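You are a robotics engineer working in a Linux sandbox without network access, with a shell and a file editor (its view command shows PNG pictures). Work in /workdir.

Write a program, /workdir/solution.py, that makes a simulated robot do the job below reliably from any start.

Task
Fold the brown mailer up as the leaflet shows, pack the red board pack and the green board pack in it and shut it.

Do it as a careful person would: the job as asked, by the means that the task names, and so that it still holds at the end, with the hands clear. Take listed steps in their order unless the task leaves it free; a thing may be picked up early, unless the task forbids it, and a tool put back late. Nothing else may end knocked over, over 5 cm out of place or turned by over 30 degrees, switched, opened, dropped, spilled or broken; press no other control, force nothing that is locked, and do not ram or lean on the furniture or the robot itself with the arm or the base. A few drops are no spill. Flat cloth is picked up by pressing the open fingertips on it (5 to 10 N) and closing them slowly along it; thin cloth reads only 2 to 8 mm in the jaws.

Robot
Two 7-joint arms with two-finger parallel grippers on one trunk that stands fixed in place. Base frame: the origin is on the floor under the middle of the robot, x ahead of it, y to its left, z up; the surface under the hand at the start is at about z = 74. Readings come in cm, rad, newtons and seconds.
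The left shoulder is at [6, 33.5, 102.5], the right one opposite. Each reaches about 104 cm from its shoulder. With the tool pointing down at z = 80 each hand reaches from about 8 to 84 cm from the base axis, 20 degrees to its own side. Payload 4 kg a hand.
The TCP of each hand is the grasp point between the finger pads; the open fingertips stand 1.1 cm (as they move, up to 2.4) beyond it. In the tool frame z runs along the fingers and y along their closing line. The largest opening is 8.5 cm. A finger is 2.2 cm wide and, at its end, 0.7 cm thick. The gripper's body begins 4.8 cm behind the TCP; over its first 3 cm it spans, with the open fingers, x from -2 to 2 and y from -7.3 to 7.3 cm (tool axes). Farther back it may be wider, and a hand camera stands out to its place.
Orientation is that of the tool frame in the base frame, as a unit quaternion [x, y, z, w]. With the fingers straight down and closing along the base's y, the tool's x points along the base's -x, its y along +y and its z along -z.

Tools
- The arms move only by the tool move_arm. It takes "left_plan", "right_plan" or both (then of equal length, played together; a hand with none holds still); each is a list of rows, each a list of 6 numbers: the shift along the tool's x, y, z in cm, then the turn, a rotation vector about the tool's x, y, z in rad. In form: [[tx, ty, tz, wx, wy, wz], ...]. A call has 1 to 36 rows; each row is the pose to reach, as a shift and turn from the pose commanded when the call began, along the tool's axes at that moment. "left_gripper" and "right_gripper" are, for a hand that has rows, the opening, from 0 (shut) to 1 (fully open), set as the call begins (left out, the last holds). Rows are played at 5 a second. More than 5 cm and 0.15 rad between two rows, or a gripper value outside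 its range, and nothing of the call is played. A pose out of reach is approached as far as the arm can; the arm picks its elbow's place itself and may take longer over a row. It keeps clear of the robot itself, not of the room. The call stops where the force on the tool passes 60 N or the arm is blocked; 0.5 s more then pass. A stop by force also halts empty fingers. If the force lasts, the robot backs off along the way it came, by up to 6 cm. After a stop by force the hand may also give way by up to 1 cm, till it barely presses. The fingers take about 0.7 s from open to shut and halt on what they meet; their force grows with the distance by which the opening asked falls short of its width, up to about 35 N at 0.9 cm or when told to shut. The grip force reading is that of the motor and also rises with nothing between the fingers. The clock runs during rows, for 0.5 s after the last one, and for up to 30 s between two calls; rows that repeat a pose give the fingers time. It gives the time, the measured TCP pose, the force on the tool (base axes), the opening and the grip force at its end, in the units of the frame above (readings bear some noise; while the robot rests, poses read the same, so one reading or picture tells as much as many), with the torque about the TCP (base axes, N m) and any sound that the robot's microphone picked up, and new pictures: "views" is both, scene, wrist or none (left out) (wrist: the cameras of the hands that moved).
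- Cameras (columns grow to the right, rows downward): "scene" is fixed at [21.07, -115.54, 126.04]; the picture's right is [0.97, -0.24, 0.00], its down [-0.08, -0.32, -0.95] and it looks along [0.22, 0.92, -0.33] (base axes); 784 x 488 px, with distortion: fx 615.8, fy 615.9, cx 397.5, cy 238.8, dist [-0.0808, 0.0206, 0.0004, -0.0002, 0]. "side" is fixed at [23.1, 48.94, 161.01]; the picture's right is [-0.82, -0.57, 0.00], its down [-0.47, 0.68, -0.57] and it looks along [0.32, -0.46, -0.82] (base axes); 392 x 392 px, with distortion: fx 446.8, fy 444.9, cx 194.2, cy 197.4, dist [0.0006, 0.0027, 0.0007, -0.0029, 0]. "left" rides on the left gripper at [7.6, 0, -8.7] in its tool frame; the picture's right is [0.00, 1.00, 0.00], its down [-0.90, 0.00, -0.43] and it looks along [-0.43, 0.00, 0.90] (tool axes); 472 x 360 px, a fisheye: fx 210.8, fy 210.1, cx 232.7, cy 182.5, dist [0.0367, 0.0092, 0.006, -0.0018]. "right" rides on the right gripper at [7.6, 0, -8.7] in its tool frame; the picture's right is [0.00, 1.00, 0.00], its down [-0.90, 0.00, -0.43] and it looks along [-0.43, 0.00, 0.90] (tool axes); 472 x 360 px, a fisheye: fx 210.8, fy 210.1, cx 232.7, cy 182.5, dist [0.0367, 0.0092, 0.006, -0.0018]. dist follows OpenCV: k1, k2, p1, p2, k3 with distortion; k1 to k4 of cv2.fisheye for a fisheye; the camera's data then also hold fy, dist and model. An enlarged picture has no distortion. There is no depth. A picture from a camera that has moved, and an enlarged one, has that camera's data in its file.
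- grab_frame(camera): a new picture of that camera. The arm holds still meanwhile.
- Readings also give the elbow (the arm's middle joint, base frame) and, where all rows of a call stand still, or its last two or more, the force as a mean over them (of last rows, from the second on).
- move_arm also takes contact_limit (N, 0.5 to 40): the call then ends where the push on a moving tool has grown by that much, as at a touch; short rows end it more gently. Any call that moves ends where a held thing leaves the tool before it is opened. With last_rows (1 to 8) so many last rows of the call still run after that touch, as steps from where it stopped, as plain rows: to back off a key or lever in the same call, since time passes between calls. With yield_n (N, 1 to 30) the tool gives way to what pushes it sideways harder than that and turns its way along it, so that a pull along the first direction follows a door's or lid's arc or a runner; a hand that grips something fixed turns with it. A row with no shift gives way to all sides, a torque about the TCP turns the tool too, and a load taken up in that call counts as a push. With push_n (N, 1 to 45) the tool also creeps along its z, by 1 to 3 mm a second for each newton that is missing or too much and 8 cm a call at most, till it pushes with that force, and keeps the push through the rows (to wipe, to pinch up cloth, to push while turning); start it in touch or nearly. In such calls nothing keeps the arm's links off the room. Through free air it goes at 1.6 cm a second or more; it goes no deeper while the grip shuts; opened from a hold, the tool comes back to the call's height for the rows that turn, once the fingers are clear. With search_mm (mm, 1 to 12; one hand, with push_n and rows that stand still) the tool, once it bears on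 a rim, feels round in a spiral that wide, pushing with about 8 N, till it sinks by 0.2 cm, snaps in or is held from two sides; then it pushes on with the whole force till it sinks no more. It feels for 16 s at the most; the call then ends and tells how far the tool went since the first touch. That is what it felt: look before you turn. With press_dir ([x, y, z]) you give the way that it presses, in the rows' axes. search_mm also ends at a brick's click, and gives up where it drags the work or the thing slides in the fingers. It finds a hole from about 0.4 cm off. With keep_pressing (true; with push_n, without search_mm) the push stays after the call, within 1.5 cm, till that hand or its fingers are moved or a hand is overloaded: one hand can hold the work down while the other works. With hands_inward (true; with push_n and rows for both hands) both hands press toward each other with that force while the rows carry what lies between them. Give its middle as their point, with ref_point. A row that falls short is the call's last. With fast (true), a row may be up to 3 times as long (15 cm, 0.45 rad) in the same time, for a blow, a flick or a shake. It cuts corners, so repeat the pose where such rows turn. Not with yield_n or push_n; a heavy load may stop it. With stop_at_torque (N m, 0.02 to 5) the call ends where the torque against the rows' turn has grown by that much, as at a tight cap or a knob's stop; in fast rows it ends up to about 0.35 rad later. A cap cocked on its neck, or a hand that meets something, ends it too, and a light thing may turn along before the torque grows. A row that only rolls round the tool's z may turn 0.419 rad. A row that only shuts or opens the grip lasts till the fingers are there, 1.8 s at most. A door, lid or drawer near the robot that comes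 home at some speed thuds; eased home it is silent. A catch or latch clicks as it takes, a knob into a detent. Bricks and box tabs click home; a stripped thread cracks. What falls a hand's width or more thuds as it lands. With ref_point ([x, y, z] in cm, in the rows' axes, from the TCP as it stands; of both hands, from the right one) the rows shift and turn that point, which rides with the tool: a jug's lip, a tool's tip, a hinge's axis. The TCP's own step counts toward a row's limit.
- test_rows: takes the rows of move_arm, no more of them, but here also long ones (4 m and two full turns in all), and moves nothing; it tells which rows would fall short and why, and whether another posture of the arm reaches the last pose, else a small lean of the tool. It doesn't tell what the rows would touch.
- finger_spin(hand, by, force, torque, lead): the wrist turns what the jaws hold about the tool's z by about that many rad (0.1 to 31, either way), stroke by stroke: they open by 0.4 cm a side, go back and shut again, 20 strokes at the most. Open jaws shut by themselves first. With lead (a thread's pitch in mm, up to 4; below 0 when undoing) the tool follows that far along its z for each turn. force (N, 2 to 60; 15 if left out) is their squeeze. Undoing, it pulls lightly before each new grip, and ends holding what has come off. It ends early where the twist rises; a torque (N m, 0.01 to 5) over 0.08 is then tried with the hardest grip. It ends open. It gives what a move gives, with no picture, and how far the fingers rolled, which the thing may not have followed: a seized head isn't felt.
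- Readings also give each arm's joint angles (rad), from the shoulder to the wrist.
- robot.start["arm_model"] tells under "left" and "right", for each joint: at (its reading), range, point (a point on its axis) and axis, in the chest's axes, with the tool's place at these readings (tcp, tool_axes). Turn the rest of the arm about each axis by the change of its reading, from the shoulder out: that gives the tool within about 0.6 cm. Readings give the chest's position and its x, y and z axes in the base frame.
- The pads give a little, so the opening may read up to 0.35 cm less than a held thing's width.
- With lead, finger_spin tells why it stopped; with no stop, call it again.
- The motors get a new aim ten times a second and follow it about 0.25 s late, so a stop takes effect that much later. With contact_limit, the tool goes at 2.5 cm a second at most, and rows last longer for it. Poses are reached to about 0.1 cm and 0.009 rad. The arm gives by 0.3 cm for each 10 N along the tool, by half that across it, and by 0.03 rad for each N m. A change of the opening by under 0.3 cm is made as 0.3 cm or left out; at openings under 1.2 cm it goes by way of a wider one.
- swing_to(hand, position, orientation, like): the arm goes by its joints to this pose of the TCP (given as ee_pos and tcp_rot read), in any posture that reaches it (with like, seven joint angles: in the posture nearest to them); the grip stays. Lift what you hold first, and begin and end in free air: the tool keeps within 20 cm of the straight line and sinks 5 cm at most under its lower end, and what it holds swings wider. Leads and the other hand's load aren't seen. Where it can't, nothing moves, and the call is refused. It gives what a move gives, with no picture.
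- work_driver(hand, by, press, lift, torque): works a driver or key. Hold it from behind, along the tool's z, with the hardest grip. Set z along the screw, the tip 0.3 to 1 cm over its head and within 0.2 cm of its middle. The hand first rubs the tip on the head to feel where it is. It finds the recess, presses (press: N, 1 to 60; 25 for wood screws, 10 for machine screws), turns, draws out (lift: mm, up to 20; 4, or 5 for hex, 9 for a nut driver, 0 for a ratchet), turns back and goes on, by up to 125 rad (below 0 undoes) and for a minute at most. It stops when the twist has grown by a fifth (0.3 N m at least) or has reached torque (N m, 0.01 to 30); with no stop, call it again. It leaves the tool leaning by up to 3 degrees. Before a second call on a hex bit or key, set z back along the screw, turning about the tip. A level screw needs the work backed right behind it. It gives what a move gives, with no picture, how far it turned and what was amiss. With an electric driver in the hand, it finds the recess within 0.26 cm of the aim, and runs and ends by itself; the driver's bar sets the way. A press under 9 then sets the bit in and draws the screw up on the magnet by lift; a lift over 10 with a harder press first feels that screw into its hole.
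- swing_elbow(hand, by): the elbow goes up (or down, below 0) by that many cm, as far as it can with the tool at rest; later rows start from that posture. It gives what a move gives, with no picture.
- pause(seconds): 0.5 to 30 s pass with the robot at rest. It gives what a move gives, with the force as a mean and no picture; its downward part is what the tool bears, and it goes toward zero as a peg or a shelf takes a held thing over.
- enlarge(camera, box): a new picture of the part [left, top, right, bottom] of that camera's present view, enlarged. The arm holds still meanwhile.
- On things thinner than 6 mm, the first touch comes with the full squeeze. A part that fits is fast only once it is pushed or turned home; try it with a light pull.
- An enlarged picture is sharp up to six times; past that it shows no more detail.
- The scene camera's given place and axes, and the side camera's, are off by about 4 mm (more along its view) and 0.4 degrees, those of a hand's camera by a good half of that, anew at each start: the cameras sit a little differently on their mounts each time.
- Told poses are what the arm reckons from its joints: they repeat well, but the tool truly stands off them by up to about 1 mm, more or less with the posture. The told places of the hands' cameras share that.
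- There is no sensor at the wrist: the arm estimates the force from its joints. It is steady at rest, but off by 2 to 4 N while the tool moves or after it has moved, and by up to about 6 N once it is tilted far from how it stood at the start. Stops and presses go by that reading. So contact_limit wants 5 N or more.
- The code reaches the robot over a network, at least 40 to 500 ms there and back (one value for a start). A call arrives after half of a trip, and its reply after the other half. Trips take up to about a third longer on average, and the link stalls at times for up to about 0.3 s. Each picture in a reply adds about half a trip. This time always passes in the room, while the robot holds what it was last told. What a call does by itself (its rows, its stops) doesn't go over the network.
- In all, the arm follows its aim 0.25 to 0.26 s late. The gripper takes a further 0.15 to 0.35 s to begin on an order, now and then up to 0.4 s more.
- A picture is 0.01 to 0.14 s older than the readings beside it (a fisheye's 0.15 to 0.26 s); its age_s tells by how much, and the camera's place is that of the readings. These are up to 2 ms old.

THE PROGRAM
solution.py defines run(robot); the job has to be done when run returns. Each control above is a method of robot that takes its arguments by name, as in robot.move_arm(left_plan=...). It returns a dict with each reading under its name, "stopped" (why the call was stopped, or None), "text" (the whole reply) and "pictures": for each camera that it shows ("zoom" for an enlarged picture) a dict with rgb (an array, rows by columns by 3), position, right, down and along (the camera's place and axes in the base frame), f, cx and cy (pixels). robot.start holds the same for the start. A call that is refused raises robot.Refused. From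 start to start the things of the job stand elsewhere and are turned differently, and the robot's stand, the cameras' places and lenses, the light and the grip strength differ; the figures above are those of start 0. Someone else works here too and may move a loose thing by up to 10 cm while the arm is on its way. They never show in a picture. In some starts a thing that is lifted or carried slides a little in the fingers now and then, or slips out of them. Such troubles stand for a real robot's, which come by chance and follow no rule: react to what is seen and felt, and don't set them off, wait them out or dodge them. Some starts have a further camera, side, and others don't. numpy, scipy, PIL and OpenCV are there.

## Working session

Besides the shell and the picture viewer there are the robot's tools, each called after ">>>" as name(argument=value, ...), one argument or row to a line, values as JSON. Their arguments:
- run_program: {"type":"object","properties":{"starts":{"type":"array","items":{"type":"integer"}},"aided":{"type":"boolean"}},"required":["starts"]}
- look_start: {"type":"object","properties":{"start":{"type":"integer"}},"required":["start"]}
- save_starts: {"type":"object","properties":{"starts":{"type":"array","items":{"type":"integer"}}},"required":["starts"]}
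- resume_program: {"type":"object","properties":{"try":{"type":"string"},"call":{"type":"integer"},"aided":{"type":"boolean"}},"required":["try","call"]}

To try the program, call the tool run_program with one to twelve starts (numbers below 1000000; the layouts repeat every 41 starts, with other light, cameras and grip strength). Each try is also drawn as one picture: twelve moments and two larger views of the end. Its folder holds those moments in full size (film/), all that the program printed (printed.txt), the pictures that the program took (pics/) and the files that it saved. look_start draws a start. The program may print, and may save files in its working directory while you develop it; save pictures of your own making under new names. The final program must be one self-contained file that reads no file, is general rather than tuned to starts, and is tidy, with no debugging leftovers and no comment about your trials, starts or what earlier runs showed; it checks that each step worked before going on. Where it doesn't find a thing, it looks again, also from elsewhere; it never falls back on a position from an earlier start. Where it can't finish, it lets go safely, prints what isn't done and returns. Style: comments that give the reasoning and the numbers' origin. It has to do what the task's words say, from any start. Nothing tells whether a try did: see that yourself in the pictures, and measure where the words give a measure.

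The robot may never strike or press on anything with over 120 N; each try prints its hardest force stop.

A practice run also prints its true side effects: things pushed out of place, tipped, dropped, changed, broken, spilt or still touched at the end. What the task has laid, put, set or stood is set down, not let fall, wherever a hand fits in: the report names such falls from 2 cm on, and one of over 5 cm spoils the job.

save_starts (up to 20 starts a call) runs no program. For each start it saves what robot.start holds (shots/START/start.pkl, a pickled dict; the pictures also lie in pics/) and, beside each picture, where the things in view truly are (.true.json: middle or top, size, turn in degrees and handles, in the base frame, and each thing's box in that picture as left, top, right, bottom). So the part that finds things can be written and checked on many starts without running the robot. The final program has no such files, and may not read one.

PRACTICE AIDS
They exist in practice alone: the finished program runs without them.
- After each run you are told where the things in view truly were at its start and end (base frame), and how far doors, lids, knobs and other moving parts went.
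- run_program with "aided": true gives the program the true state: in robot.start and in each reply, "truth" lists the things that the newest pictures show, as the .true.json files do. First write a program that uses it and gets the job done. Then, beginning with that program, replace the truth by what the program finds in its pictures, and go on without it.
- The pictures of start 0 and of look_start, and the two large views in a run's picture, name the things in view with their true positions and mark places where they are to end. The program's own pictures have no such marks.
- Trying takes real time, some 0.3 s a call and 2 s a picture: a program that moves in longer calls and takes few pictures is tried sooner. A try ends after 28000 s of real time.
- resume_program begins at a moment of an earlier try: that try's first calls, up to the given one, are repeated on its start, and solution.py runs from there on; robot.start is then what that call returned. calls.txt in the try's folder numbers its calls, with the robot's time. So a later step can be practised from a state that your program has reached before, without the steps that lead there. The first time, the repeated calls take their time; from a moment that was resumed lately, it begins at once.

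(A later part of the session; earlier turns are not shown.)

```bash
cd /workdir && wc -l src/*.py && cat src/job.py
```

```text
   311 src/base.py
   118 src/dev.py
    44 src/exp.py
     9 src/exp_whole.py
    34 src/inj.py
   839 src/job.py
   516 src/see.py
     1 src/state.py
  1872 total


# ------------------------------------------------------------------------------------------ general skills

POSTURE = np.array([10, 18, 0, 90, 0, 72, -40])  # joint angles: elbow up, fingers down before the shoulder
# With the cameras facing out, ahead and back in turn, these views cover the table and its near edge.
LOOKOUTS = [{hand: TABLETOP.pose([x, 22 * s, 28], [0, 0], spin * s) for hand, s in SIDE.items()}
            for x, spin in ((48, 90), (56, -20), (42, -160))]


def rest(hand, out=26):
    """A waiting pose, higher than the upright lid."""
    return TABLETOP.pose([50, out * SIDE[hand], 20], [0, 0], 30 * SIDE[hand])


def hold_pose(frame, place, lean, spin):
    """Shut fingers with their lowest corner on flat card at `place`."""
    axes = attitude(lean, spin)
    corner = [-HALF_FINGER * np.sign(axes[2, 0]), -0.35 * np.sign(axes[2, 1]), TIP]
    return frame.pose([*place, CARD], lean, spin, corner)


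class Skills:
    """What all the steps share: getting about, and holding down, lifting and gripping card. A `crease` is a
    frame on a crease of a flat panel, with its x toward the panel's free edge."""

    def __init__(self, arms, bench):
        self.arms, self.bench = arms, bench

    @property
    def box(self):
        return self.bench.box

    def go_both(self, paths, **options):
        why = self.arms.move(paths, **options)
        if why:
            raise Trouble(why)

    def go(self, hand, *poses, grip=None, **options):
        self.go_both({hand: poses}, grip=None if grip is None else {hand: grip}, **options)

    def travel(self, goals, over, grip=None):
        """Through free air: up till the fingertips are `over` the table, across, and down to the goals."""
        self.go_both({hand: [at_least(self.arms.pose[hand], over + TIP), at_least(goal, over + TIP), goal]
                      for hand, goal in goals.items()}, grip=grip, hold=1)
        self.arms.sync(goals)

    def confirm(self, holder):
        """Someone may have moved the mailer while the hand that is to steady it was on its way."""
        self.arms.holder = holder
        if self.bench.box_has_moved(holder):
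            raise Trouble('the mailer is not where it was')

    def press(self, holder, pose, force=20):
        """Holds the card down with twice the force that is needed to lift a flap. Arm and fingers give by
        about 1 cm for 18 N, and so keep up the push while the other hand works."""
        self.go(holder, raised(pose, 0.3), raised(pose, -0.3), step=0.7)
        for _ in range(3):
            missing = force - self.arms.force(holder)[2]
            if abs(missing) < 4:
                return self.confirm(holder)
            self.go(holder, raised(self.arms.pose[holder], -missing / 18), step=0.5)
        raise Trouble('the card cannot be held down')

    def flick(self, hand, crease, width, spin, aside=0):
        """Lifts a flat panel, under which no finger fits. The side of the shut fingertips pushes on its cut
        edge with some 10 N and then rises about the crease, and friction takes the edge along. Bent to 56
        degrees, the panel stays about 30 degrees up. The other hand holds the blank in line with the push."""
        corner = [-HALF_FINGER * cos(spin), 0, TIP]

        def tip(x, z):
            return crease.pose([x, 0, z], [-1, aside], spin, corner)

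        def push():
            return (self.arms.force(hand) - idle) @ crease.axes[:, 0]

        for _ in range(4):
            self.go(hand, tip(width + 0.8, 0.6))
            idle = self.arms.force(hand)
            # The card is hardly thicker than the arm is exact, so the fingers feel for the table first.
            self.go(hand, tip(width + 0.8, -0.25), step=0.5)
            p, axes = self.arms.measured(hand)
            floor = max(crease.local(p + axes @ corner)[2], -0.15)
            # Sideways, arm and fingers give by about 1 cm for 22 N.
            r = width - 0.5
            self.go(hand, tip(width + 0.3, floor - 0.12), tip(r, floor - 0.12), step=0.5)
            for _ in range(3):
                if push() <= 8:
                    r -= min(0.3, (10.5 - push()) / 22)
                    self.go(hand, tip(r, floor - 0.12))
            arc = [tip(r * cos(a), floor - 0.08 + (r - a / 300) * sin(a))
                   for a in (3, 7, 12, 18, 25, 32, 40, 48, 56)]
            self.go(hand, *arc[:5])
            lifted = push() > 3.5  # had the edge slipped off, the push would be gone
            self.go(hand, *arc[5:])
            self.go(hand, tip(width - 0.8, 3.6), tip(width + 0.8, 2.5))
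            if lifted:
                return
        raise Trouble('a flap does not come off the table')

    def scoop(self, hand, crease, spin, slant=0):
        """Slides the lower finger under a lifted panel, and closes the fingers loosely about it."""
        gap = 4.0
        lower = fingertip(gap, sin(spin), -HALF_FINGER * np.sign(slant))

        def tip(x, z, lean):
            return crease.pose([x, 0, z], [lean, 0], spin, lower, slant)

        self.go(hand, tip(7.4, 4, 30), grip=gap)
        self.go(hand, tip(6, 1.5, 34), tip(5.2, 0.25, 34), step=1.5)
        self.go(hand, tip(3.9, 0.25, 34), tip(3, 0.3, 30), step=0.8)
        self.go(hand, tip(2.6, 0.3, 24), grip=1.2, hold=2)

    def pinch(self, hand):
        """Shuts the fingers; one thickness of card reads 0.2 cm between them."""
        self.go(hand, self.arms.pose[hand], grip=0, hold=3)
        if not 0.08 < self.arms.opening(hand) < 0.45:
            raise Trouble('the card is not between the fingers')

    def let_wall_go(self, hand, pose):
        self.go(hand, pose, grip=2.2, hold=2)
        self.go(hand, raised(pose, 5), step=1.5)


# --------------------------------------------------------------------------------------- turning the blank

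SIDE_FLAP = 4.54  # the width of the panel that becomes a side's inner wall
Grip = namedtuple('Grip', 'merit side hand flick_spin spin slant approach path')


class Turning(Skills):
    """Brings the mailer to the workplace. Fingers slide on card as easily as card does on the mat, so it
    cannot be dragged by pressing on it: a flap is lifted as a handle, and the blank slides along under it."""

    def flap_crease(self, s):
        """The last crease of a side flap, at a place where the finger beside it misses the table's edge."""
        return max((self.box.sub([14.01 * s, v, 0], 90 - 90 * s) for v in (0, 3, -3)),
                   key=lambda crease: min(abs(crease.at([5, 0, 0])[0] - self.bench.edge), 1.2))

    def grips(self, frames):
        """The ways to take a side flap, each with as much of the way as its arm can go. A flap that is up
        already counts most, since the other one has to stay flat for the hand that holds the back wall's
        fold; then come the length of the way, the room to spare and an upright hand."""
        box, tops = self.box, self.bench.obstacles()
        for s, hand, flick_spin, spin, slant in itertools.product(
                (1, -1), HANDS, (0, 180), (90, -90), (0, 22, -22)):
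            crease = self.flap_crease(s)
            flick = crease.pose([5, 0, 0], [0, 0], flick_spin)
            scoop = crease.pose([7, 0, 2], [34, 0], spin, slant=slant)
            p, axes = crease.pose([0.75, 0, 2.3], [22, 0], spin, slant=slant)
            carried = [(frame.at(box.local(p)), frame.axes @ box.axes.T @ axes) for frame in frames]
            path = list(itertools.takewhile(lambda pose: ease(hand, pose) > 0, carried))
            margin = min(ease(hand, flick), ease(hand, scoop), room(arm_shape(hand, scoop)[4:], tops), 3)
            twist = abs(lean_and_spin(flick[1], hand) - lean_and_spin(scoop[1], hand))[2]
            if path and margin > -1 and twist < 120:
                merit = (25 * self.bench.flap_is_up(s) + len(path) + 8 * (len(path) == len(frames))
                         + 4 * margin - abs(slant) / 2)
                yield Grip(merit, s, hand, flick_spin, spin, slant, [raised(flick, 4), flick, scoop], path)

    def holds(self, grip):
        """Poses in which the other hand holds the blank in line with the flap, the roomiest first."""
        hand, holder = grip.hand, OTHER[grip.hand]
        crease, tops = self.flap_crease(grip.side), self.bench.obstacles()
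        coming = swept(hand, rest(hand, 40), *grip.approach, grip.path[0])
        options = []
        for x, toward, lean, off in itertools.product(
                (4.3, 10, 18), range(90, 271, 30), (25, 35), range(-70, 71, 35)):
            hold = hold_pose(crease, [-x, 0], lean * heading(toward), toward + off)
            if ease(holder, hold) > 0:
                shape = arm_shape(holder, hold)[4:]
                margin = min(ease(holder, hold), room(shape, tops), clearance(shape, coming), 3)
                options.append((margin - lean / 100 - x / 100 - abs(off) / 500, hold))
        for margin, hold in sorted(options, key=lambda option: -option[0]):
            going = swept(holder, hold, backed(hold, 10), rest(holder, 46))
            if margin > 0 and clearance(going, arm_shape(hand, grip.path[0])) > 0.5:
                yield hold

    def choose(self, frames):
        """The best grip and hold of which the robot itself confirms that it can make them and go at least
        half of the grip's way."""
        for grip in sorted(self.grips(frames), key=lambda grip: -grip.merit):
            hand, approach, path = grip.hand, grip.approach, grip.path
            stops = [*range(0, len(path) - 1, 3), len(path) - 1]
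            reached = self.arms.reached({hand: approach + [path[k] for k in stops]}) - len(approach)
            if reached <= len(stops) / 2:
                continue
            for hold in itertools.islice(self.holds(grip), 6):
                if self.arms.reached({hand: approach, OTHER[hand]: [raised(hold, 4), hold]}) == len(approach):
                    return grip._replace(path=path[:stops[reached - 1] + 1]), hold
        raise Trouble('the blank is out of reach')

    def turn_blank(self):
        """One grip's worth of the way to the workplace."""
        frames = self.bench.way_to_workplace()
        self.travel({hand: rest(hand, 40) for hand in HANDS}, 20)
        grip, hold = self.choose(frames)
        hand, holder, path, crease = grip.hand, OTHER[grip.hand], grip.path, self.flap_crease(grip.side)
        self.travel({holder: raised(hold, 1.5)}, 4, grip={holder: 0})
        self.press(holder, hold)
        self.travel({hand: crease.pose([6.5, 0, 4], [0, 0], grip.flick_spin)}, 4, grip={hand: 0})
        if not self.bench.flap_is_up(grip.side):
            self.flick(hand, crease, SIDE_FLAP, grip.flick_spin)
        self.scoop(hand, crease, grip.spin, grip.slant)
        self.go(hand, path[0], step=0.8)
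        self.pinch(hand)
        self.bench.folds['inner', grip.side] = 32  # where it springs back to from the 68 degrees in the grip
        self.go(holder, raised(hold, 2), backed(hold, 10), rest(holder, 46))
        self.go(hand, *path, step=2.5, carrying=True)
        self.bench.box = frames[len(path) - 1]
        self.go(hand, path[-1], grip=3.5, hold=2)
        self.go(hand, backed(path[-1], 3))

    def slide_back(self):
        """Once the front wall stands, it is the handle for a mailer that has been pushed out of place."""
        s = 1 if self.box.origin[1] > 0 else -1
        hand = HAND_AT[s]
        frames = self.bench.way_to_workplace()
        path = [frame.pose([3.5 * s, -5.7, 2.7], [0, 8], 90 - 90 * s) for frame in frames]
        self.travel({hand: raised(path[0], 4)}, 8, grip={hand: 2.6})
        self.confirm(hand)
        self.go(hand, path[0], step=1.5)
        self.pinch(hand)
        self.go(hand, *path, step=2, carrying=True)
        self.let_wall_go(hand, path[-1])
        self.bench.box = frames[-1]


# ------------------------------------------------------------------------------------------------- folding

SLACK = 13  # a crease may be seen this far short of its angle; the later steps take that up
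TUCK = 48  # the tuck flap is creased only so far, to keep it out of the way of the hands with the packs
LID_HINGE = np.array([5.8, 4.73])  # in v and z, with the back wall upright
LID = 11.02  # from the lid's hinge to the tuck flap's crease


class Folding(Skills):
    """The leaflet's steps, at the workplace. In each one hand steadies the mailer while the other folds, and
    both lean apart with their cameras outward. A crease keeps about 0.6 of the angle to which it was bent,
    so what is to stand square is bent to some 150 degrees and held there for a few seconds."""

    def front_wall(self):
        s = 1 if self.box.origin[1] > 0 else -1
        hand, holder = HAND_AT[s], HAND_AT[-s]
        crease = self.box.sub([2.6 * s, -5.6, 0], -90)  # beside the thumb notch
        hold = hold_pose(self.box, [2 * s, 4.5], [-18 * s, 22], 90 + 90 * s)

        def tip(x, z):
            return crease.pose([x, 0, z], [0, 0], 0, [-HALF_FINGER, 0, TIP])

        self.travel({holder: raised(hold, 1.5), hand: tip(5.5, 2)}, 8, grip={hand: 0, holder: 0})
        self.press(holder, hold)
        if self.bench.folds['front'] < 20:
            self.flick(hand, crease, 4.63, 0)
        # The fingertips take the lifted edge upright, and push the wall on over at 3.5 cm from its crease.
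        up = [tip(4.4 * cos(a), 4.4 * sin(a) - 0.8) for a in (20, 30, 40, 50)]
        over = [tip(3.5 * cos(a) + CARD / 2, 3.5 * sin(a) + 0.1) for a in (90, 105, 120, 133, 145, 156)]
        self.go(hand, tip(5.3, 0.2), tip(4.35, 0.2), *up, tip(1.5, 2.9), *over, step=1)
        self.arms.pause(6)
        self.go(hand, tip(-2.6, 2.4), tip(-1.2, 3.4), tip(1.5, 3.8), tip(2, 7), step=1.5)

    def back_wall(self):
        """The back wall carries the lid, whose end overhangs the table. The fingers go under that end and
        raise the whole sheet, then slide down its back to bend the wall itself. The lid sweeps over the base
        meanwhile, so the other hand holds a side flap that is still flat."""
        s = -1 if self.bench.flap_is_up(1) else 1
        hand, holder = HAND_AT[-s], HAND_AT[s]
        crease = self.box.sub([4.3 * s, 5.65, 0], 90)  # near the holder, lest the push spin the blank
        hold = hold_pose(self.box, [13 * s, -1.5], [35 * s, 0], 90 - 90 * s)

        def tip(x, z, lean, across=0):
            return crease.pose([x, across * s, z], [lean, 0], -90 * s, [0, 0.7 * s, 2.3])

        def under(a, lean, deep=2):
            """The sheet's end, raised by the angle a, rests `deep` up the back of the fingers."""
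            r = 20.0 - a / 75
            return tip(r * cos(a) - deep * sin(lean), r * sin(a) - deep * cos(lean), lean, 7.5)

        self.travel({holder: raised(hold, 1.5), hand: tip(20.6, 2, 28, 7.5)}, 8, grip={hand: 0, holder: 0})
        self.press(holder, hold)
        self.go(hand, tip(20.4, -1.3, 28, 7.5), under(0, 28, 1.5), step=1.5)
< truncated lines 290-556 >
...thin` of where it was last seen."""
        was = self.bench.packs[colour]
        found = self.bench.find_pack([self.bench.view(hand)], colour)
        pack = self.bench.packs[colour]
        if not found or np.linalg.norm(pack.origin - was.origin) > within or abs(pack.yaw - was.yaw) > 15:
            raise Trouble(f'the {colour} pack is not where it was')
        return pack

    def check_grip(self, hand):
        """The fingers are asked for 1 cm less than the pack's width; they get there only if it is gone."""
        if self.arms.opening(hand) < self.arms.grip[hand] + 0.4:
            raise Trouble('a pack has slipped from the fingers')

    def lower(self, hand, *poses):
        """Lowers a pack gently, and no farther than till it touches: it may have slid in the fingers."""
        self.arms.move({hand: poses}, step=0.45, carrying=True, contact_limit=12)
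        self.check_grip(hand)

    def carry(self, hand, *poses):
        """If the way is cut short, the pack is lowered onto what is under it, so that it is not let fall."""
        why = self.arms.move({hand: poses}, step=2.5, carrying=True)
        if why:
            self.go(hand, self.arms.pose[hand], grip=self.arms.grip[hand], hold=2)
        self.check_grip(hand)
        if why:
            self.lower(hand, raised(self.arms.pose[hand], TABLE + TIP - self.arms.pose[hand][0][2]))
            raise Trouble(why)

    def set_down(self, colour, hand, place, grasp):
        """Lets the pack go once it is down. If it touches higher than it can have slid, it has met something
        else, and is kept."""
        goal = pack_pose(place, grasp)
        self.lower(hand, raised(goal, min(2.5, self.arms.pose[hand][0][2] - goal[0][2])), goal)
        if self.arms.pose[hand][0][2] > goal[0][2] + 1.7:
            return False
        self.go(hand, self.arms.pose[hand], grip=self.arms.grip[hand] + 1.6, hold=2)
        self.go(hand, raised(goal, 2.5), step=1.5)
        self.bench.packs[colour] = place
        self.bench.astray.discard(colour)
        return True

    def stroke(self, hand, poses, gap):
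        """Moves a fallen pack that lies too near a wall for a finger to get behind it. The fingertips feel
        for its top at the first pose, press on it with some 3 N and draw it along through the others."""
        self.travel({hand: raised(poses[0], 3.5)}, 9, grip={hand: gap})
        self.arms.move({hand: [raised(poses[0], -1)]}, step=0.25, contact_limit=6)
        touch = self.arms.pose[hand][0][2] - poses[0][0][2]
        self.go(hand, *[raised(pose, touch - 0.15) for pose in poses], step=0.35)

    def lay_flat(self, colour):
        """Draws a tipped pack's upper edge away from the nearer side wall till the pack lies down."""
        pack = self.bench.packs[colour]
        hand, (spin, _), _ = self.choose_grasp(colour, PACKING_GRASPS)
        points = np.vstack(pack_shape(self.bench.rolls[colour]))
        ridge = points[points[:, 2] > points[:, 2].max() - 0.5].mean(axis=0)
        away = max((1, -1), key=lambda x: abs(abs(self.box.local(pack.at([x, 0, 0]))[0]) - 8.6))
        self.stroke(hand, [pack.pose(ridge + [away * x, 0, z], 10 * heading(spin), spin)
                           for x, z in ((0, 0), (2, -0.05), (4.5, -1))], 0.6)

    def move_aside(self, colour):
        """Sets the pack on the nearest place that is clear of the work, well on the mat, clear of the
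        leaflet, in easy reach on its hand's side and a hand's width from the other pack."""
        bench = self.bench
        hand, grasp, _ = self.choose_grasp(colour, ALL_GRASPS)
        pack = bench.packs[colour]
        other = next(frame for name, frame in bench.packs.items() if name != colour)
        x, y = GRID[..., 0], GRID[..., 1]

        def distance(point):
            return np.linalg.norm(GRID - point[:2], axis=2)

        margin = np.min([bench.work_area() - 6, ndimage.distance_transform_edt(bench.free) * CELL - 5,
                         bench.foot - 9 - x, x - 32, 59 - distance(shoulder(hand)), SIDE[hand] * y,
                         distance(other.origin) - 14], axis=0)
        score = np.minimum(margin, 0.5) - 0.02 * distance(pack.origin)
        place = on_table([*GRID.reshape(-1, 2)[score.argmax()], pack.yaw])
        self.take(colour, hand, grasp)
        self.carry(hand, pack_pose(place, grasp, 1.2))
        if not self.set_down(colour, hand, place, grasp):
            raise Trouble(f'the {colour} pack does not reach the table')

    def pack(self, colour):
        """The packs lie side by side with their length along v, and a finger's room between them. A pack
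        travels low, rises beside the box, and crosses the wall with 2 cm to spare in case it has slid."""
        bench = self.bench
        hand, grasp, _ = self.choose_grasp(colour, PACKING_GRASPS)
        s = SIDE[hand]
        goal = 3.3 * s
        for other in PACKS:
            if other != colour and bench.inside(other):
                taken = self.box.local(bench.packs[other].origin)[0]
                goal = -np.sign(taken) * np.clip(6.6 - abs(taken), 3.3, 4.2)

        def spot(u, v):
            return self.box.sub([u, v, CARD], -90 - grasp[0])

        def over(u, v, lift):
            return pack_pose(spot(u, v), grasp, lift)

        way = [over(16 * s, -2.5, 1.2), over(14 * s, -2.5, 6.8), over(goal, -1.9, 6.8), over(goal, -0.9, 4.8)]
        if bench.inside(colour):
            u, v, _ = self.box.local(bench.packs[colour].origin)
            self.stroke(hand, [over(u, v, PACK[2]), over(goal, -0.2, PACK[2])], 1.5)
        else:
            self.take(colour, hand, grasp)
            self.carry(hand, *(way[2:] if bench.on_walls(colour) else way))
            if not self.set_down(colour, hand, spot(goal, -0.2), grasp):
                # It is put down beside the box, to be gripped afresh.
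                self.carry(hand, *way[::-1])
                self.set_down(colour, hand, spot(16 * s, -2.5), grasp)
                raise Trouble(f'the {colour} pack does not reach the bottom of the box')
        self.go(hand, over(goal, -1.5, 5.5), over(4 * s, -5, 9), step=2.5)


# ------------------------------------------------------------------------------------------------- the job

TRIES = 5
SIDE_NAME = {1: 'right', -1: 'left'}
# What it is called, what does it, what tells that it is done, the creases' angles that it should leave,
# and the pack that it moves.
Step = namedtuple('Step', 'what act done angles pack', defaults=(None, {}, None))


class Job(Skills):
    """Takes the steps in their order, looks after each, and repeats what has not taken."""

    def __init__(self, robot):
        super().__init__(Arms(robot), Bench(robot))
        self.turning, self.folding, self.packing = (
            skill(self.arms, self.bench) for skill in (Turning, Folding, Packing))
        self.failures = Trouble, robot.Refused
        self.tries, self.clicks = Counter(), Counter()

    def settle(self, leeway):
        """Working low can leave a wrist flipped or an elbow out, which costs reach. An arm whose joints have
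        strayed by more than `leeway` swings back to its usual posture, in short stretches if need be."""
        arms = self.arms
        for hand in sorted(HANDS, key=lambda h: SIDE[h] * arms.pose[h][0][1]):
            if abs(arms.joints(hand) - POSTURE)[:6].max() > leeway:
                arms.move({hand: [at_least(arms.pose[hand], 32)]})
                if not arms.swing(hand, POSTURE):
                    for joints in np.linspace(arms.joints(hand), POSTURE, 7)[1:]:
                        arms.swing(hand, joints)

    def view_from(self, poses):
        self.travel(poses, 22, grip=dict.fromkeys(HANDS, FULL_OPEN))
        return [self.bench.view(hand) for hand in HANDS]

    def survey(self):
        self.settle(0)
        views = [view for poses in LOOKOUTS for view in self.view_from(poses)]
        if not self.bench.find_blank(views):
            raise Trouble('the flat mailer is not found')
        self.bench.map_table(views)
        for colour in PACKS:
            if not self.bench.find_pack(views, colour):
                raise Trouble(f'the {colour} pack is not found')
        self.travel({hand: rest(hand) for hand in HANDS}, 20)

    def look(self, step):
        """Measures the mailer and the packs after a step. Both cameras look back at the mailer from beyond
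        its front, where the lid hides least; what they do not find is sought from the lookouts."""
        bench = self.bench
        x, y = min(self.box.origin[0] + 5, 60), self.box.origin[1] / 2

        def way_out(pose, s):
            aside = [np.clip(pose[0][0], 32, 60), y + 23 * s, 22]
            return [at_least(pose, 11), TABLETOP.pose(aside, [0, 0], 30 * s)]

        def found(thing):
            return bench.find_pack(views, thing) if thing in PACKS else bench.find_box(views, step.angles)

        self.arms.move({hand: way_out(self.arms.pose[hand], s) for hand, s in SIDE.items()})
        self.settle(50)
        views = self.view_from({hand: TABLETOP.pose([x, y + 8.6 * s, 23], 15 * heading(55 * s), 55 * s)
                                for hand, s in SIDE.items()})
        missing = [thing for thing in ('mailer', step.pack) if thing and not found(thing)]
        # The packs that are not in hand show only at the pictures' rims, which is enough to see them moved.
        for colour in PACKS:
            if colour != step.pack:
                bench.find_pack(views, colour, unless_within=2)
        for poses in LOOKOUTS:
            if missing:
                views += self.view_from(poses)
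                missing = [thing for thing in missing if not found(thing)]
        self.travel({hand: rest(hand) for hand in HANDS}, 20)
        if missing:
            raise Trouble('the mailer or a pack is not found again')

    def retreat(self):
        """Lets go of whatever is held or pressed, the holder last, and draws both hands out the way that
        they point."""
        arms = self.arms
        arms.sync()
        for hand in sorted(HANDS, key=lambda h: h == arms.holder):
            if arms.pose[hand][0][2] < TABLE + 22:
                arms.move({hand: [arms.pose[hand]]}, grip={hand: arms.opening(hand) + 0.8}, hold=2)
                arms.move({hand: [backed(arms.pose[hand], 5)]}, step=1.5)
                p, axes = raised(arms.pose[hand], 5)
                arms.move({hand: [(p, attitude([0, 0], lean_and_spin(axes, hand)[2]))]}, step=1.5)

    def trouble_with(self, act):
        """Does `act`. If it fails, the hands retreat, and what went wrong is returned."""
        try:
            act()
        except self.failures as trouble:
            self.retreat()
            return trouble
        return None

    def insist(self, look):
        for _ in range(3):
            trouble = self.trouble_with(look)
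            if not trouble:
                return
        raise trouble

    def attempt(self, step):
        """Tries a step once. Whether it runs through or not, the look afterward tells how things stand."""
        self.tries[step.what] += 1
        if self.tries[step.what] > TRIES:
            raise Trouble(f'{step.what} failed {TRIES} times')
        heard = self.arms.clicks
        self.trouble_with(step.act)
        self.clicks[step.what] += self.arms.clicks - heard
        self.insist(partial(self.look, step))

    def preparation(self):
        """What has to be seen to before the next step, if anything: the packs have to lie flat and out of
        the way, and the mailer at the workplace."""
        bench, packing = self.bench, self.packing
        for colour in PACKS:
            if bench.tipped(colour):
                return Step(f'laying the {colour} pack flat', partial(packing.lay_flat, colour), pack=colour)
            aside = Step(f'moving the {colour} pack aside', partial(packing.move_aside, colour), pack=colour)
            # At first a little more room is asked for, so that no pack needs moving amid the folding.
            if not packing.well_placed(colour, 0 if bench.front_is_up() or self.tries[aside.what] else 0.7):
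                return aside
        if bench.at_workplace():
            return None
        if bench.front_is_up():
            return Step('sliding the mailer back', self.turning.slide_back)
        return Step('turning the blank', self.turning.turn_blank)

    def fold(self, what, act, angles, tabs=0):
        """A fold is done when its creases are seen at their angles and its tabs have been heard to click.
        Two clicks may sound as one, so after a second squeeze the picture alone decides."""
        def done():
            return (all(self.bench.folds[crease] >= angle - SLACK for crease, angle in angles.items())
                    and (self.clicks[what] >= tabs or self.tries[what] >= 2))

        return Step(what, act, done, angles)

    def steps(self):
        """The leaflet's steps, with the packs going in before the last."""
        bench, folding = self.bench, self.folding
        yield self.fold('raising the front wall', folding.front_wall, {'front': 87})
        yield self.fold('raising the back wall', folding.back_wall, {'back': 87})
        for s in (-1, 1):
            yield self.fold(f'folding in the {SIDE_NAME[s]} ears', partial(folding.ears, s),
                            {('back ear', s): 90, ('front ear', s): 90})
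        for s in (1, -1):
            yield self.fold(f'locking the {SIDE_NAME[s]} wall', partial(folding.side_wall, s),
                            {('outer', s): 90, ('top', s): 90, ('inner', s): 90}, tabs=2)
        yield self.fold('folding the right wing', partial(folding.lid_flaps, 1), {('wing', 1): 90})
        yield self.fold('folding the left wing and the tuck flap', partial(folding.lid_flaps, -1),
                        {('wing', -1): 90, 'tuck': TUCK})
        # Both packs are checked once more, since the second may have pushed the first.
        for colour in PACKS * 2:
            yield Step(f'packing the {colour} pack', partial(self.packing.pack, colour),
                       partial(bench.packed, colour), pack=colour)
        # A lid whose flap is not tucked in springs far open, so one that stays level is shut.
        yield Step('shutting the lid', folding.shut, lambda: bench.folds['lid'] > 85, {'lid': 90, 'tuck': 90})

    def work(self):
        steps = list(self.steps())
        finished = {step.what: False for step in steps}
        try:
            self.insist(self.survey)
            for step in steps:
                finished[step.what] = False
                while not step.done():
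                    self.attempt(self.preparation() or step)
                finished[step.what] = True
        except self.failures as trouble:
            self.retreat()
            print(f'Stopped: {trouble}. Not done:', '; '.join(itertools.filterfalse(finished.get, finished)))
        else:
            print('The mailer is folded, holds both packs and is shut.')


def run(robot):
    Job(robot).work()
```

```bash
cd /workdir && sed -n 286,560p src/job.py
```

```text
        self.arms.pause(6)
        self.go(hand, tip(-2.3, 2.4, 28), tip(-1.2, 3.3, 40), tip(1, 3.3, 55), tip(5, 4, 55), step=1.5)
        self.go_both({hand: [tip(11, 8, 35)], holder: [raised(hold, 1), backed(raised(hold, 1), 8)]})

    def base_hold(self, s):
        """Where the other side's hand presses the base down while side s is folded."""
        return hold_pose(self.box, [-4.2 * s, -0.8], [-22 * s, -7], 90 + 90 * s)

    def ear_sweep(self, s, end):
        """The fingertips' way round an ear's upright crease, at the back (end = 1) or the front (-1). They
        push low on the ear, where that tips its wall least, and the hand leans clear of walls and lid."""
        angles = [-42, -25, 0, 25, 45, 65, 90, 110, 124, 135]
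        radii = np.interp(angles, [-42, -25, 25, 90], [4.7, 4.1, 3.9, 3.3])
        heights = np.interp(angles, [-25, 45, 140], [1.4, 1.85, 1.2])
        outward = np.interp(angles, [25, 65, 110, 140], [37, 31, 18, 12])
        forward = np.interp(angles, [-25, 0, 65, 90], [-6, -6, 20, 24] if end > 0 else [14, 12, 3, 3])
        return [self.box.pose([s * (8.6 + r * cos(a)), end * (5.7 - r * sin(a)), z], [s * out, -ahead], -90)
                for a, r, z, out, ahead in zip(angles, radii, heights, outward, forward)]

    def ears(self, s):
        hand, holder, hold = HAND_AT[s], HAND_AT[-s], self.base_hold(s)
        folds = self.bench.folds
        ends = [end for end, ear in ((1, 'back ear'), (-1, 'front ear')) if folds[ear, s] < 90 - SLACK]
        for end in ends:
            sweep = self.ear_sweep(s, end)
            before = backed(sweep[0], 2)
            if end == ends[0]:
                self.travel({holder: raised(hold, 1.5), hand: before}, 7.5, grip={hand: 0, holder: 0})
                self.press(holder, hold)
            else:
                self.travel({hand: before}, 7.5)
            self.go(hand, sweep[0], step=2.5)
            self.go(hand, *sweep[1:], hold=16, step=1.5)
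            # A stroke along the ear's upper edge then seats it on the base and draws its wall upright.
            seat = [self.box.pose([8.6 * s, v * end, z], [4 * s, -26 if end > 0 else 3], -90,
                                  [HALF_FINGER * end, 0, TIP])
                    for v, z in ((4.3, 6.2), (4.2, 4.55), (3.0, 4.3), (3.0, 6.2))]
            self.go(hand, sweep[7], sweep[5], raised(sweep[5], 4.5), seat[0], step=1.5)
            self.go(hand, *seat[1:3], step=0.45, hold=2)
            self.go(hand, seat[3])

    def side_wall(self, s):
        """A side flap is a chain of outer wall, narrow top and inner wall. Its three creases are bent
        first, which leaves it a hook; the hook is then rolled over the ears and squeezed home."""
        hand, holder, hold = HAND_AT[s], HAND_AT[-s], self.base_hold(s)
        crease = self.box.sub([8.84 * s, -0.8, 0], 90 - 90 * s)
        spin, aside = -90 * s, -6 * s  # the camera faces the front, and the hand leans off the lid

        def outer(x, z, lean, gap=4.3):
            """The tip of the outer finger at (x, z)."""
            return crease.pose([x, 0, z], [lean, aside], spin, fingertip(gap, -s))

        self.travel({holder: raised(hold, 1.5)}, 8, grip={holder: 0})
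        self.press(holder, hold, 28)
        if not flap_stands(self.bench.folds, s) or self.bench.folds['outer', s] < 28:
            self.bend_hook(s, crease, spin, aside, [outer(7, 9, 30, 1.2), outer(8, 4, 55, 1.2)])
        else:
            self.travel({hand: outer(8, 4, 55, 1.2)}, 9, grip={hand: 1.2})
        # The outer finger slides under the outer wall and raises it, while the inner one passes over it.
        self.go(hand, outer(7.5, 1.2, 55), grip=4.3, hold=2)
        self.go(hand, outer(4, 1.3, 55), outer(3, 1.8, 55), outer(2, 2.8, 55), outer(0.4, 3.6, 50), step=1)
        # As the hand comes upright, sinks and closes, the inner finger takes the inner wall down and in.
        self.go(hand, outer(0.3, 3.6, 15), outer(0.25, 2.6, 8), step=0.5, swing=0.09)
        for gap, z in ((3.5, 2.0), (2.7, 0.35), (2.0, 0.35), (1.3, 0.45)):
            self.go(hand, outer(0.15, z, gap, gap), grip=gap, step=0.5, hold=1)
        # The finished wall is 0.65 cm thick. Squeezed and pressed down, its two tabs click into the base.
        self.go(hand, *[outer(0.1, z, 0, 0.65) for z in (0.45, 0.45, 0.7)], grip=0, hold=2)
        self.go(hand, outer(0.1, 0.3, 0, 0.65))
        self.go(hand, self.arms.pose[hand], grip=2.5, hold=2)
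        self.go(hand, raised(self.arms.pose[hand], 6))

    def bend_hook(self, s, crease, spin, aside, way_out):
        """Bends all three creases of a side flap with its inner wall as the handle."""
        hand, folds, last_crease = HAND_AT[s], self.bench.folds, crease.sub([5.17, 0, 0], 0)

        def handle(foot, angle, deep=0.9):
            """The inner wall, pinched to within `deep` of its crease at `foot` (x, z), at this angle."""
            x, z = foot + deep * heading(angle)
            return crease.pose([x, 0, z + CARD / 2], [90 - angle, aside], spin)

        def lifted(outer_angle, angle=115):
            return handle(4.7 * heading(outer_angle), angle, 0.4)

        if not flap_stands(folds, s):
            self.travel({hand: crease.pose([12.5, 0, 4], [0, aside], 0)}, 7, grip={hand: 0})
            if not self.bench.flap_is_up(s):
                self.flick(hand, last_crease, SIDE_FLAP, 0, aside)
            self.scoop(hand, last_crease, spin)
            self.go(hand, *[handle([5.12, 0.18], angle) for angle in (75, 95)], step=0.7)
        else:
            # The bending was cut short and has left the inner wall upright, so it is taken from above.
            astride = handle(4.7 * heading(folds['outer', s]), min(flap_angle(folds, s), 110))
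            self.travel({hand: backed(astride, 5)}, 9, grip={hand: 4})
            self.go(hand, astride, step=1.5)
        self.pinch(hand)
        # The top is too narrow to take hold of. It is rolled up by pushing the inner wall in and down.
        feet = [4.9, 0.35], [4.6, 0.5], [4.3, 0.5], [4.05, 0.45], [3.85, 0.2], [3.8, -0.1], [3.85, -0.4]
        self.go(hand, *map(handle, feet, (100, 104, 108, 111, 114, 116, 116)))
        self.arms.pause(5)
        self.go(hand, lifted(10, 108), lifted(20, 110), lifted(35), step=1)
        self.go(hand, lifted(50), lifted(62), lifted(75), step=1, hold=8)
        # The hook is let go where it no longer pulls, so that it does not jump.
        slack = handle(4.75 * heading(45), 112, 0.4)
        self.go(hand, lifted(60), slack, step=1)
        self.go(hand, slack, grip=1.3, hold=2)
        self.go(hand, backed(handle(5.12 * heading(45), 108), 4.6), *way_out, step=2)

    def lid_flaps(self, s):
        """The wing of that side and, after the second wing, the tuck flap. The other hand grips the
        finished wall of its own side, since a push high on the lid would tip the box."""
        holder = HAND_AT[-s]
        hold = self.box.pose([-8.6 * s, -2.6, 2], [0, -15], -90)
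        self.travel({holder: raised(hold, 4.5)}, 8, grip={holder: 2.4})
        self.confirm(holder)
        self.go(holder, hold, step=1.5)
        self.go(holder, hold, grip=0, hold=3)
        if self.bench.folds['wing', s] < 90 - SLACK:
            self.wing(s)
        if s < 0 and self.bench.folds['tuck'] < TUCK - SLACK:
            self.tuck_flap(s)
        self.let_wall_go(holder, hold)

    def wing(self, s):
        """The upright lid gives way to a mere push, so the wing is turned between fingers that are nearly
        shut. That gets it half way; then it is squeezed flat against the lid, and springs back to square."""
        hand = HAND_AT[s]

        def fork(angle, z=12.2, r=2.5):
            radial = np.array([s * cos(angle), -sin(angle)])
            return self.box.pose([*([8 * s, LID_HINGE[0]] + r * radial), z], 12 * radial, bearing(radial))

        def astride(u, gap=2.6):
            """One finger behind the lid, and the other before the wing."""
            return self.box.pose([u * s, 6.2, 12.7], [0, 0], 90 - 90 * s, fingertip(gap, -s))

        now = self.bench.folds['wing', s]
        if now < 45:
            self.travel({hand: fork(now, r=7.5)}, 12, grip={hand: 4.5})
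            self.go(hand, fork(now), step=1.5)
            self.go(hand, fork(now), grip=0.6, hold=2)
            self.go(hand, *[fork(angle) for angle in range(15, 121, 15) if angle > now], hold=6)
            self.go(hand, fork(100), fork(80), fork(62))
            self.go(hand, fork(62), grip=2.6, hold=1)
            self.go(hand, fork(62, z=16), step=2)
        self.travel({hand: astride(12.5)}, 16, grip={hand: 2.6})
        self.go(hand, astride(6), step=0.7)
        self.go(hand, astride(6), astride(6, 1.9), grip=1.3, hold=14)
        self.go(hand, astride(6), grip=2.6, hold=2)
        self.go(hand, astride(12), step=1.5)

    def tuck_flap(self, s):
        """Turns the flap between nearly shut fingers that come at 45 degrees from the side and above. The
        lid is leant back meanwhile, which keeps the hand high."""
        hand, box = HAND_AT[s], self.box

        def fork(lid, bend, out=1.9):
            """The fingertips `out` from the crease, with the lid and the flap bent by these angles."""
            flap = np.array([0, *heading(90 + lid + bend)])
            z, x = -unit(flap + [s, 0, 0]), unit(flap - [s, 0, 0])
            axes = box.axes @ np.column_stack([x, np.cross(z, x), z])
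            return backed((box.at([0, *(LID_HINGE + LID * heading(90 + lid))] + out * flap), axes), TIP)

        now = self.bench.folds['tuck']
        self.travel({hand: fork(-2, now, 6.5)}, 22, grip={hand: 7})
        self.go(hand, fork(-2, now), step=1.5)
        self.go(hand, fork(-2, now), grip=0.6, hold=3)
        self.go(hand, fork(-12, 30), fork(-22, 65), fork(-25, 100), step=1, hold=10)
        self.go(hand, fork(-10, 75), fork(8, 52), step=1)
        self.go(hand, fork(8, 52), grip=3.5, hold=2)
        self.go(hand, fork(8, 52, 7), step=1.5)

    def shut(self):
        """The open fingers straddle the tuck flap's crease, one behind the lid and one before the flap. They
        take the lid down and bend the flap past square just as its edge comes to the front wall, so that it
        goes in behind it. The finger on the lid then presses it home."""
        hand, holder, box = 'left', 'right', self.box
        gap, u = 5.0, 2.8  # beside the thumb notch

        def cradle(lid, bend, on_flap=2.6):
            on_lid = -on_flap * cos(bend) + np.sqrt(gap**2 - (on_flap * sin(bend))**2)
            crease = LID_HINGE + LID * heading(90 + lid)
            front = crease + on_flap * heading(90 + lid + bend) + CARD / 2 * heading(lid + bend)
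            back = crease - on_lid * heading(90 + lid) + CARD / 2 * heading(lid)
            return box.pose([u, *front], [0, min(-bearing(back - front), 40)], 0, fingertip(gap, 1))

        # The holder bears on the outer edge of its wall, clear of the wing that slides down inside.
        hold = box.pose([-8.92, -2.5, WALL], [-28, 0], 180, [-0.5, 0, TIP])
        self.travel({holder: raised(hold, 1.5)}, 8, grip={holder: 0})
        self.press(holder, hold, 14)
        way = list(map(cradle, (-12, 0, 12, 24, 36, 46, 55, 62), (52, 54, 60, 68, 80, 94, 106, 107)))
        self.travel({hand: backed(way[0], 2)}, 22, grip={hand: gap})
        self.go(hand, way[0])
        self.go(hand, *way[1:], step=0.8)
        self.go(hand, cradle(69, 106), cradle(74, 105), step=0.5)
        home = box.pose([u, -1.8, 4.5], [0, 3], 0, fingertip(gap, -1))
        self.go(hand, raised(home, 1.5), step=0.5)
        self.go(hand, home, step=0.4, hold=8)
        self.go(hand, raised(home, 5), step=1.5)
        self.go(holder, backed(hold, 5), step=1.5)


# ------------------------------------------------------------------------------------------------- packing

# A grasp is the hand's spin against the pack and its lean about the closing line. Into the box a pack goes
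# held by its width, with the hand leaning away from the lid; to be moved aside it may be held in any way.
PACKING_GRASPS = ((90, 15), (-90, 15))
ALL_GRASPS = tuple(itertools.product((90, -90, 0, 180), (15, 0, -15, 30, -30)))


def pack_pose(pack, grasp, lift=0):
    """The hand about a pack that is `lift` over this frame, with the fingertips 0.3 cm above its bottom."""
    spin, lean = grasp
    place = [0.4, 0, 0.3 + HALF_FINGER * abs(sin(lean)) + lift]
    return pack.sub([0, 0, 0], spin).pose(place, [lean, 0], 0, fingertip(PACK[0], 0))


class Packing(Skills):
    """Moves packs out of the way of the folding, and into the box."""

    def choose_grasp(self, colour, grasps):
        """The hand, the grasp and its margin in cm from obstacles and from the limits of the arm."""
        pack, tops = self.bench.packs[colour], self.bench.obstacles(colour)
        hand = 'left' if pack.origin[1] > self.box.origin[1] / 2 else 'right'

        def margin(grasp):
            pose = pack_pose(pack, grasp)
            return min(room(arm_shape(hand, pose, 7.5), tops), ease(hand, pose), 1.5)

        def awkwardness(spin, lean):
            """Taken by its length, a pack leaves the open fingers little play."""
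            return abs(wrap(pack.yaw + spin)) / 300 + abs(lean - 15) / 100 + 0.8 * (spin % 180 == 0)

        grasp = max(grasps, key=lambda grasp: margin(grasp) - awkwardness(*grasp))
        return hand, grasp, margin(grasp)

    def well_placed(self, colour, spare):
        """Whether the pack is clear of the work by half its diagonal and can be taken for packing."""
        cell = tuple(np.round((self.bench.packs[colour].origin[:2] - GRID[0, 0]) / CELL).astype(int))
        margin = min(self.bench.work_area()[cell] - 4.2, self.choose_grasp(colour, PACKING_GRASPS)[2])
        return margin > spare or self.bench.inside(colour) or self.bench.on_walls(colour)

    def take(self, colour, hand, grasp):
        """Grips the pack and lifts it just off the table."""
        pack = self.bench.packs[colour]
        width = PACK[int(grasp[0] % 180 == 0)]
        self.travel({hand: pack_pose(pack, grasp, 4.5)}, 8, grip={hand: min(width + 2.5, FULL_OPEN)})
        # Someone may move the pack while the hand comes down. The first picture corrects the aim; the
        # second, from just above it, shows that it is still there.
        pack = self.look_again(colour, hand, 2)
        self.go(hand, pack_pose(pack, grasp, 2.5), step=1.5, hold=2)
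        pack = self.look_again(colour, hand, 0.7)
        self.go(hand, pack_pose(pack, grasp), step=0.5, contact_limit=12)
        self.go(hand, pack_pose(pack, grasp), grip=width - 1, hold=3)
        if abs(self.arms.opening(hand) - width) > 0.4:
            raise Trouble(f'the {colour} pack is not between the fingers')
        self.bench.astray.add(colour)
        # It is drawn away from the leaflet before the hand turns it.
        drawn = Frame([min(pack.origin[0], self.bench.foot - 7), *pack.origin[1:]], pack.yaw)
        self.carry(hand, pack_pose(pack, grasp, 1.2), pack_pose(drawn, grasp, 1.2))

    def look_again(self, colour, hand, within):
        """The pack's frame by a picture from this hand, if it lies `within` of where it was last seen."""
        was = self.bench.packs[colour]
        found = self.bench.find_pack([self.bench.view(hand)], colour)
        pack = self.bench.packs[colour]
        if not found or np.linalg.norm(pack.origin - was.origin) > within or abs(pack.yaw - was.yaw) > 15:
            raise Trouble(f'the {colour} pack is not where it was')
        return pack

    def check_grip(self, hand):
        """The fingers are asked for 1 cm less than the pack's width; they get there only if it is gone."""
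        if self.arms.opening(hand) < self.arms.grip[hand] + 0.4:
            raise Trouble('a pack has slipped from the fingers')

    def lower(self, hand, *poses):
```

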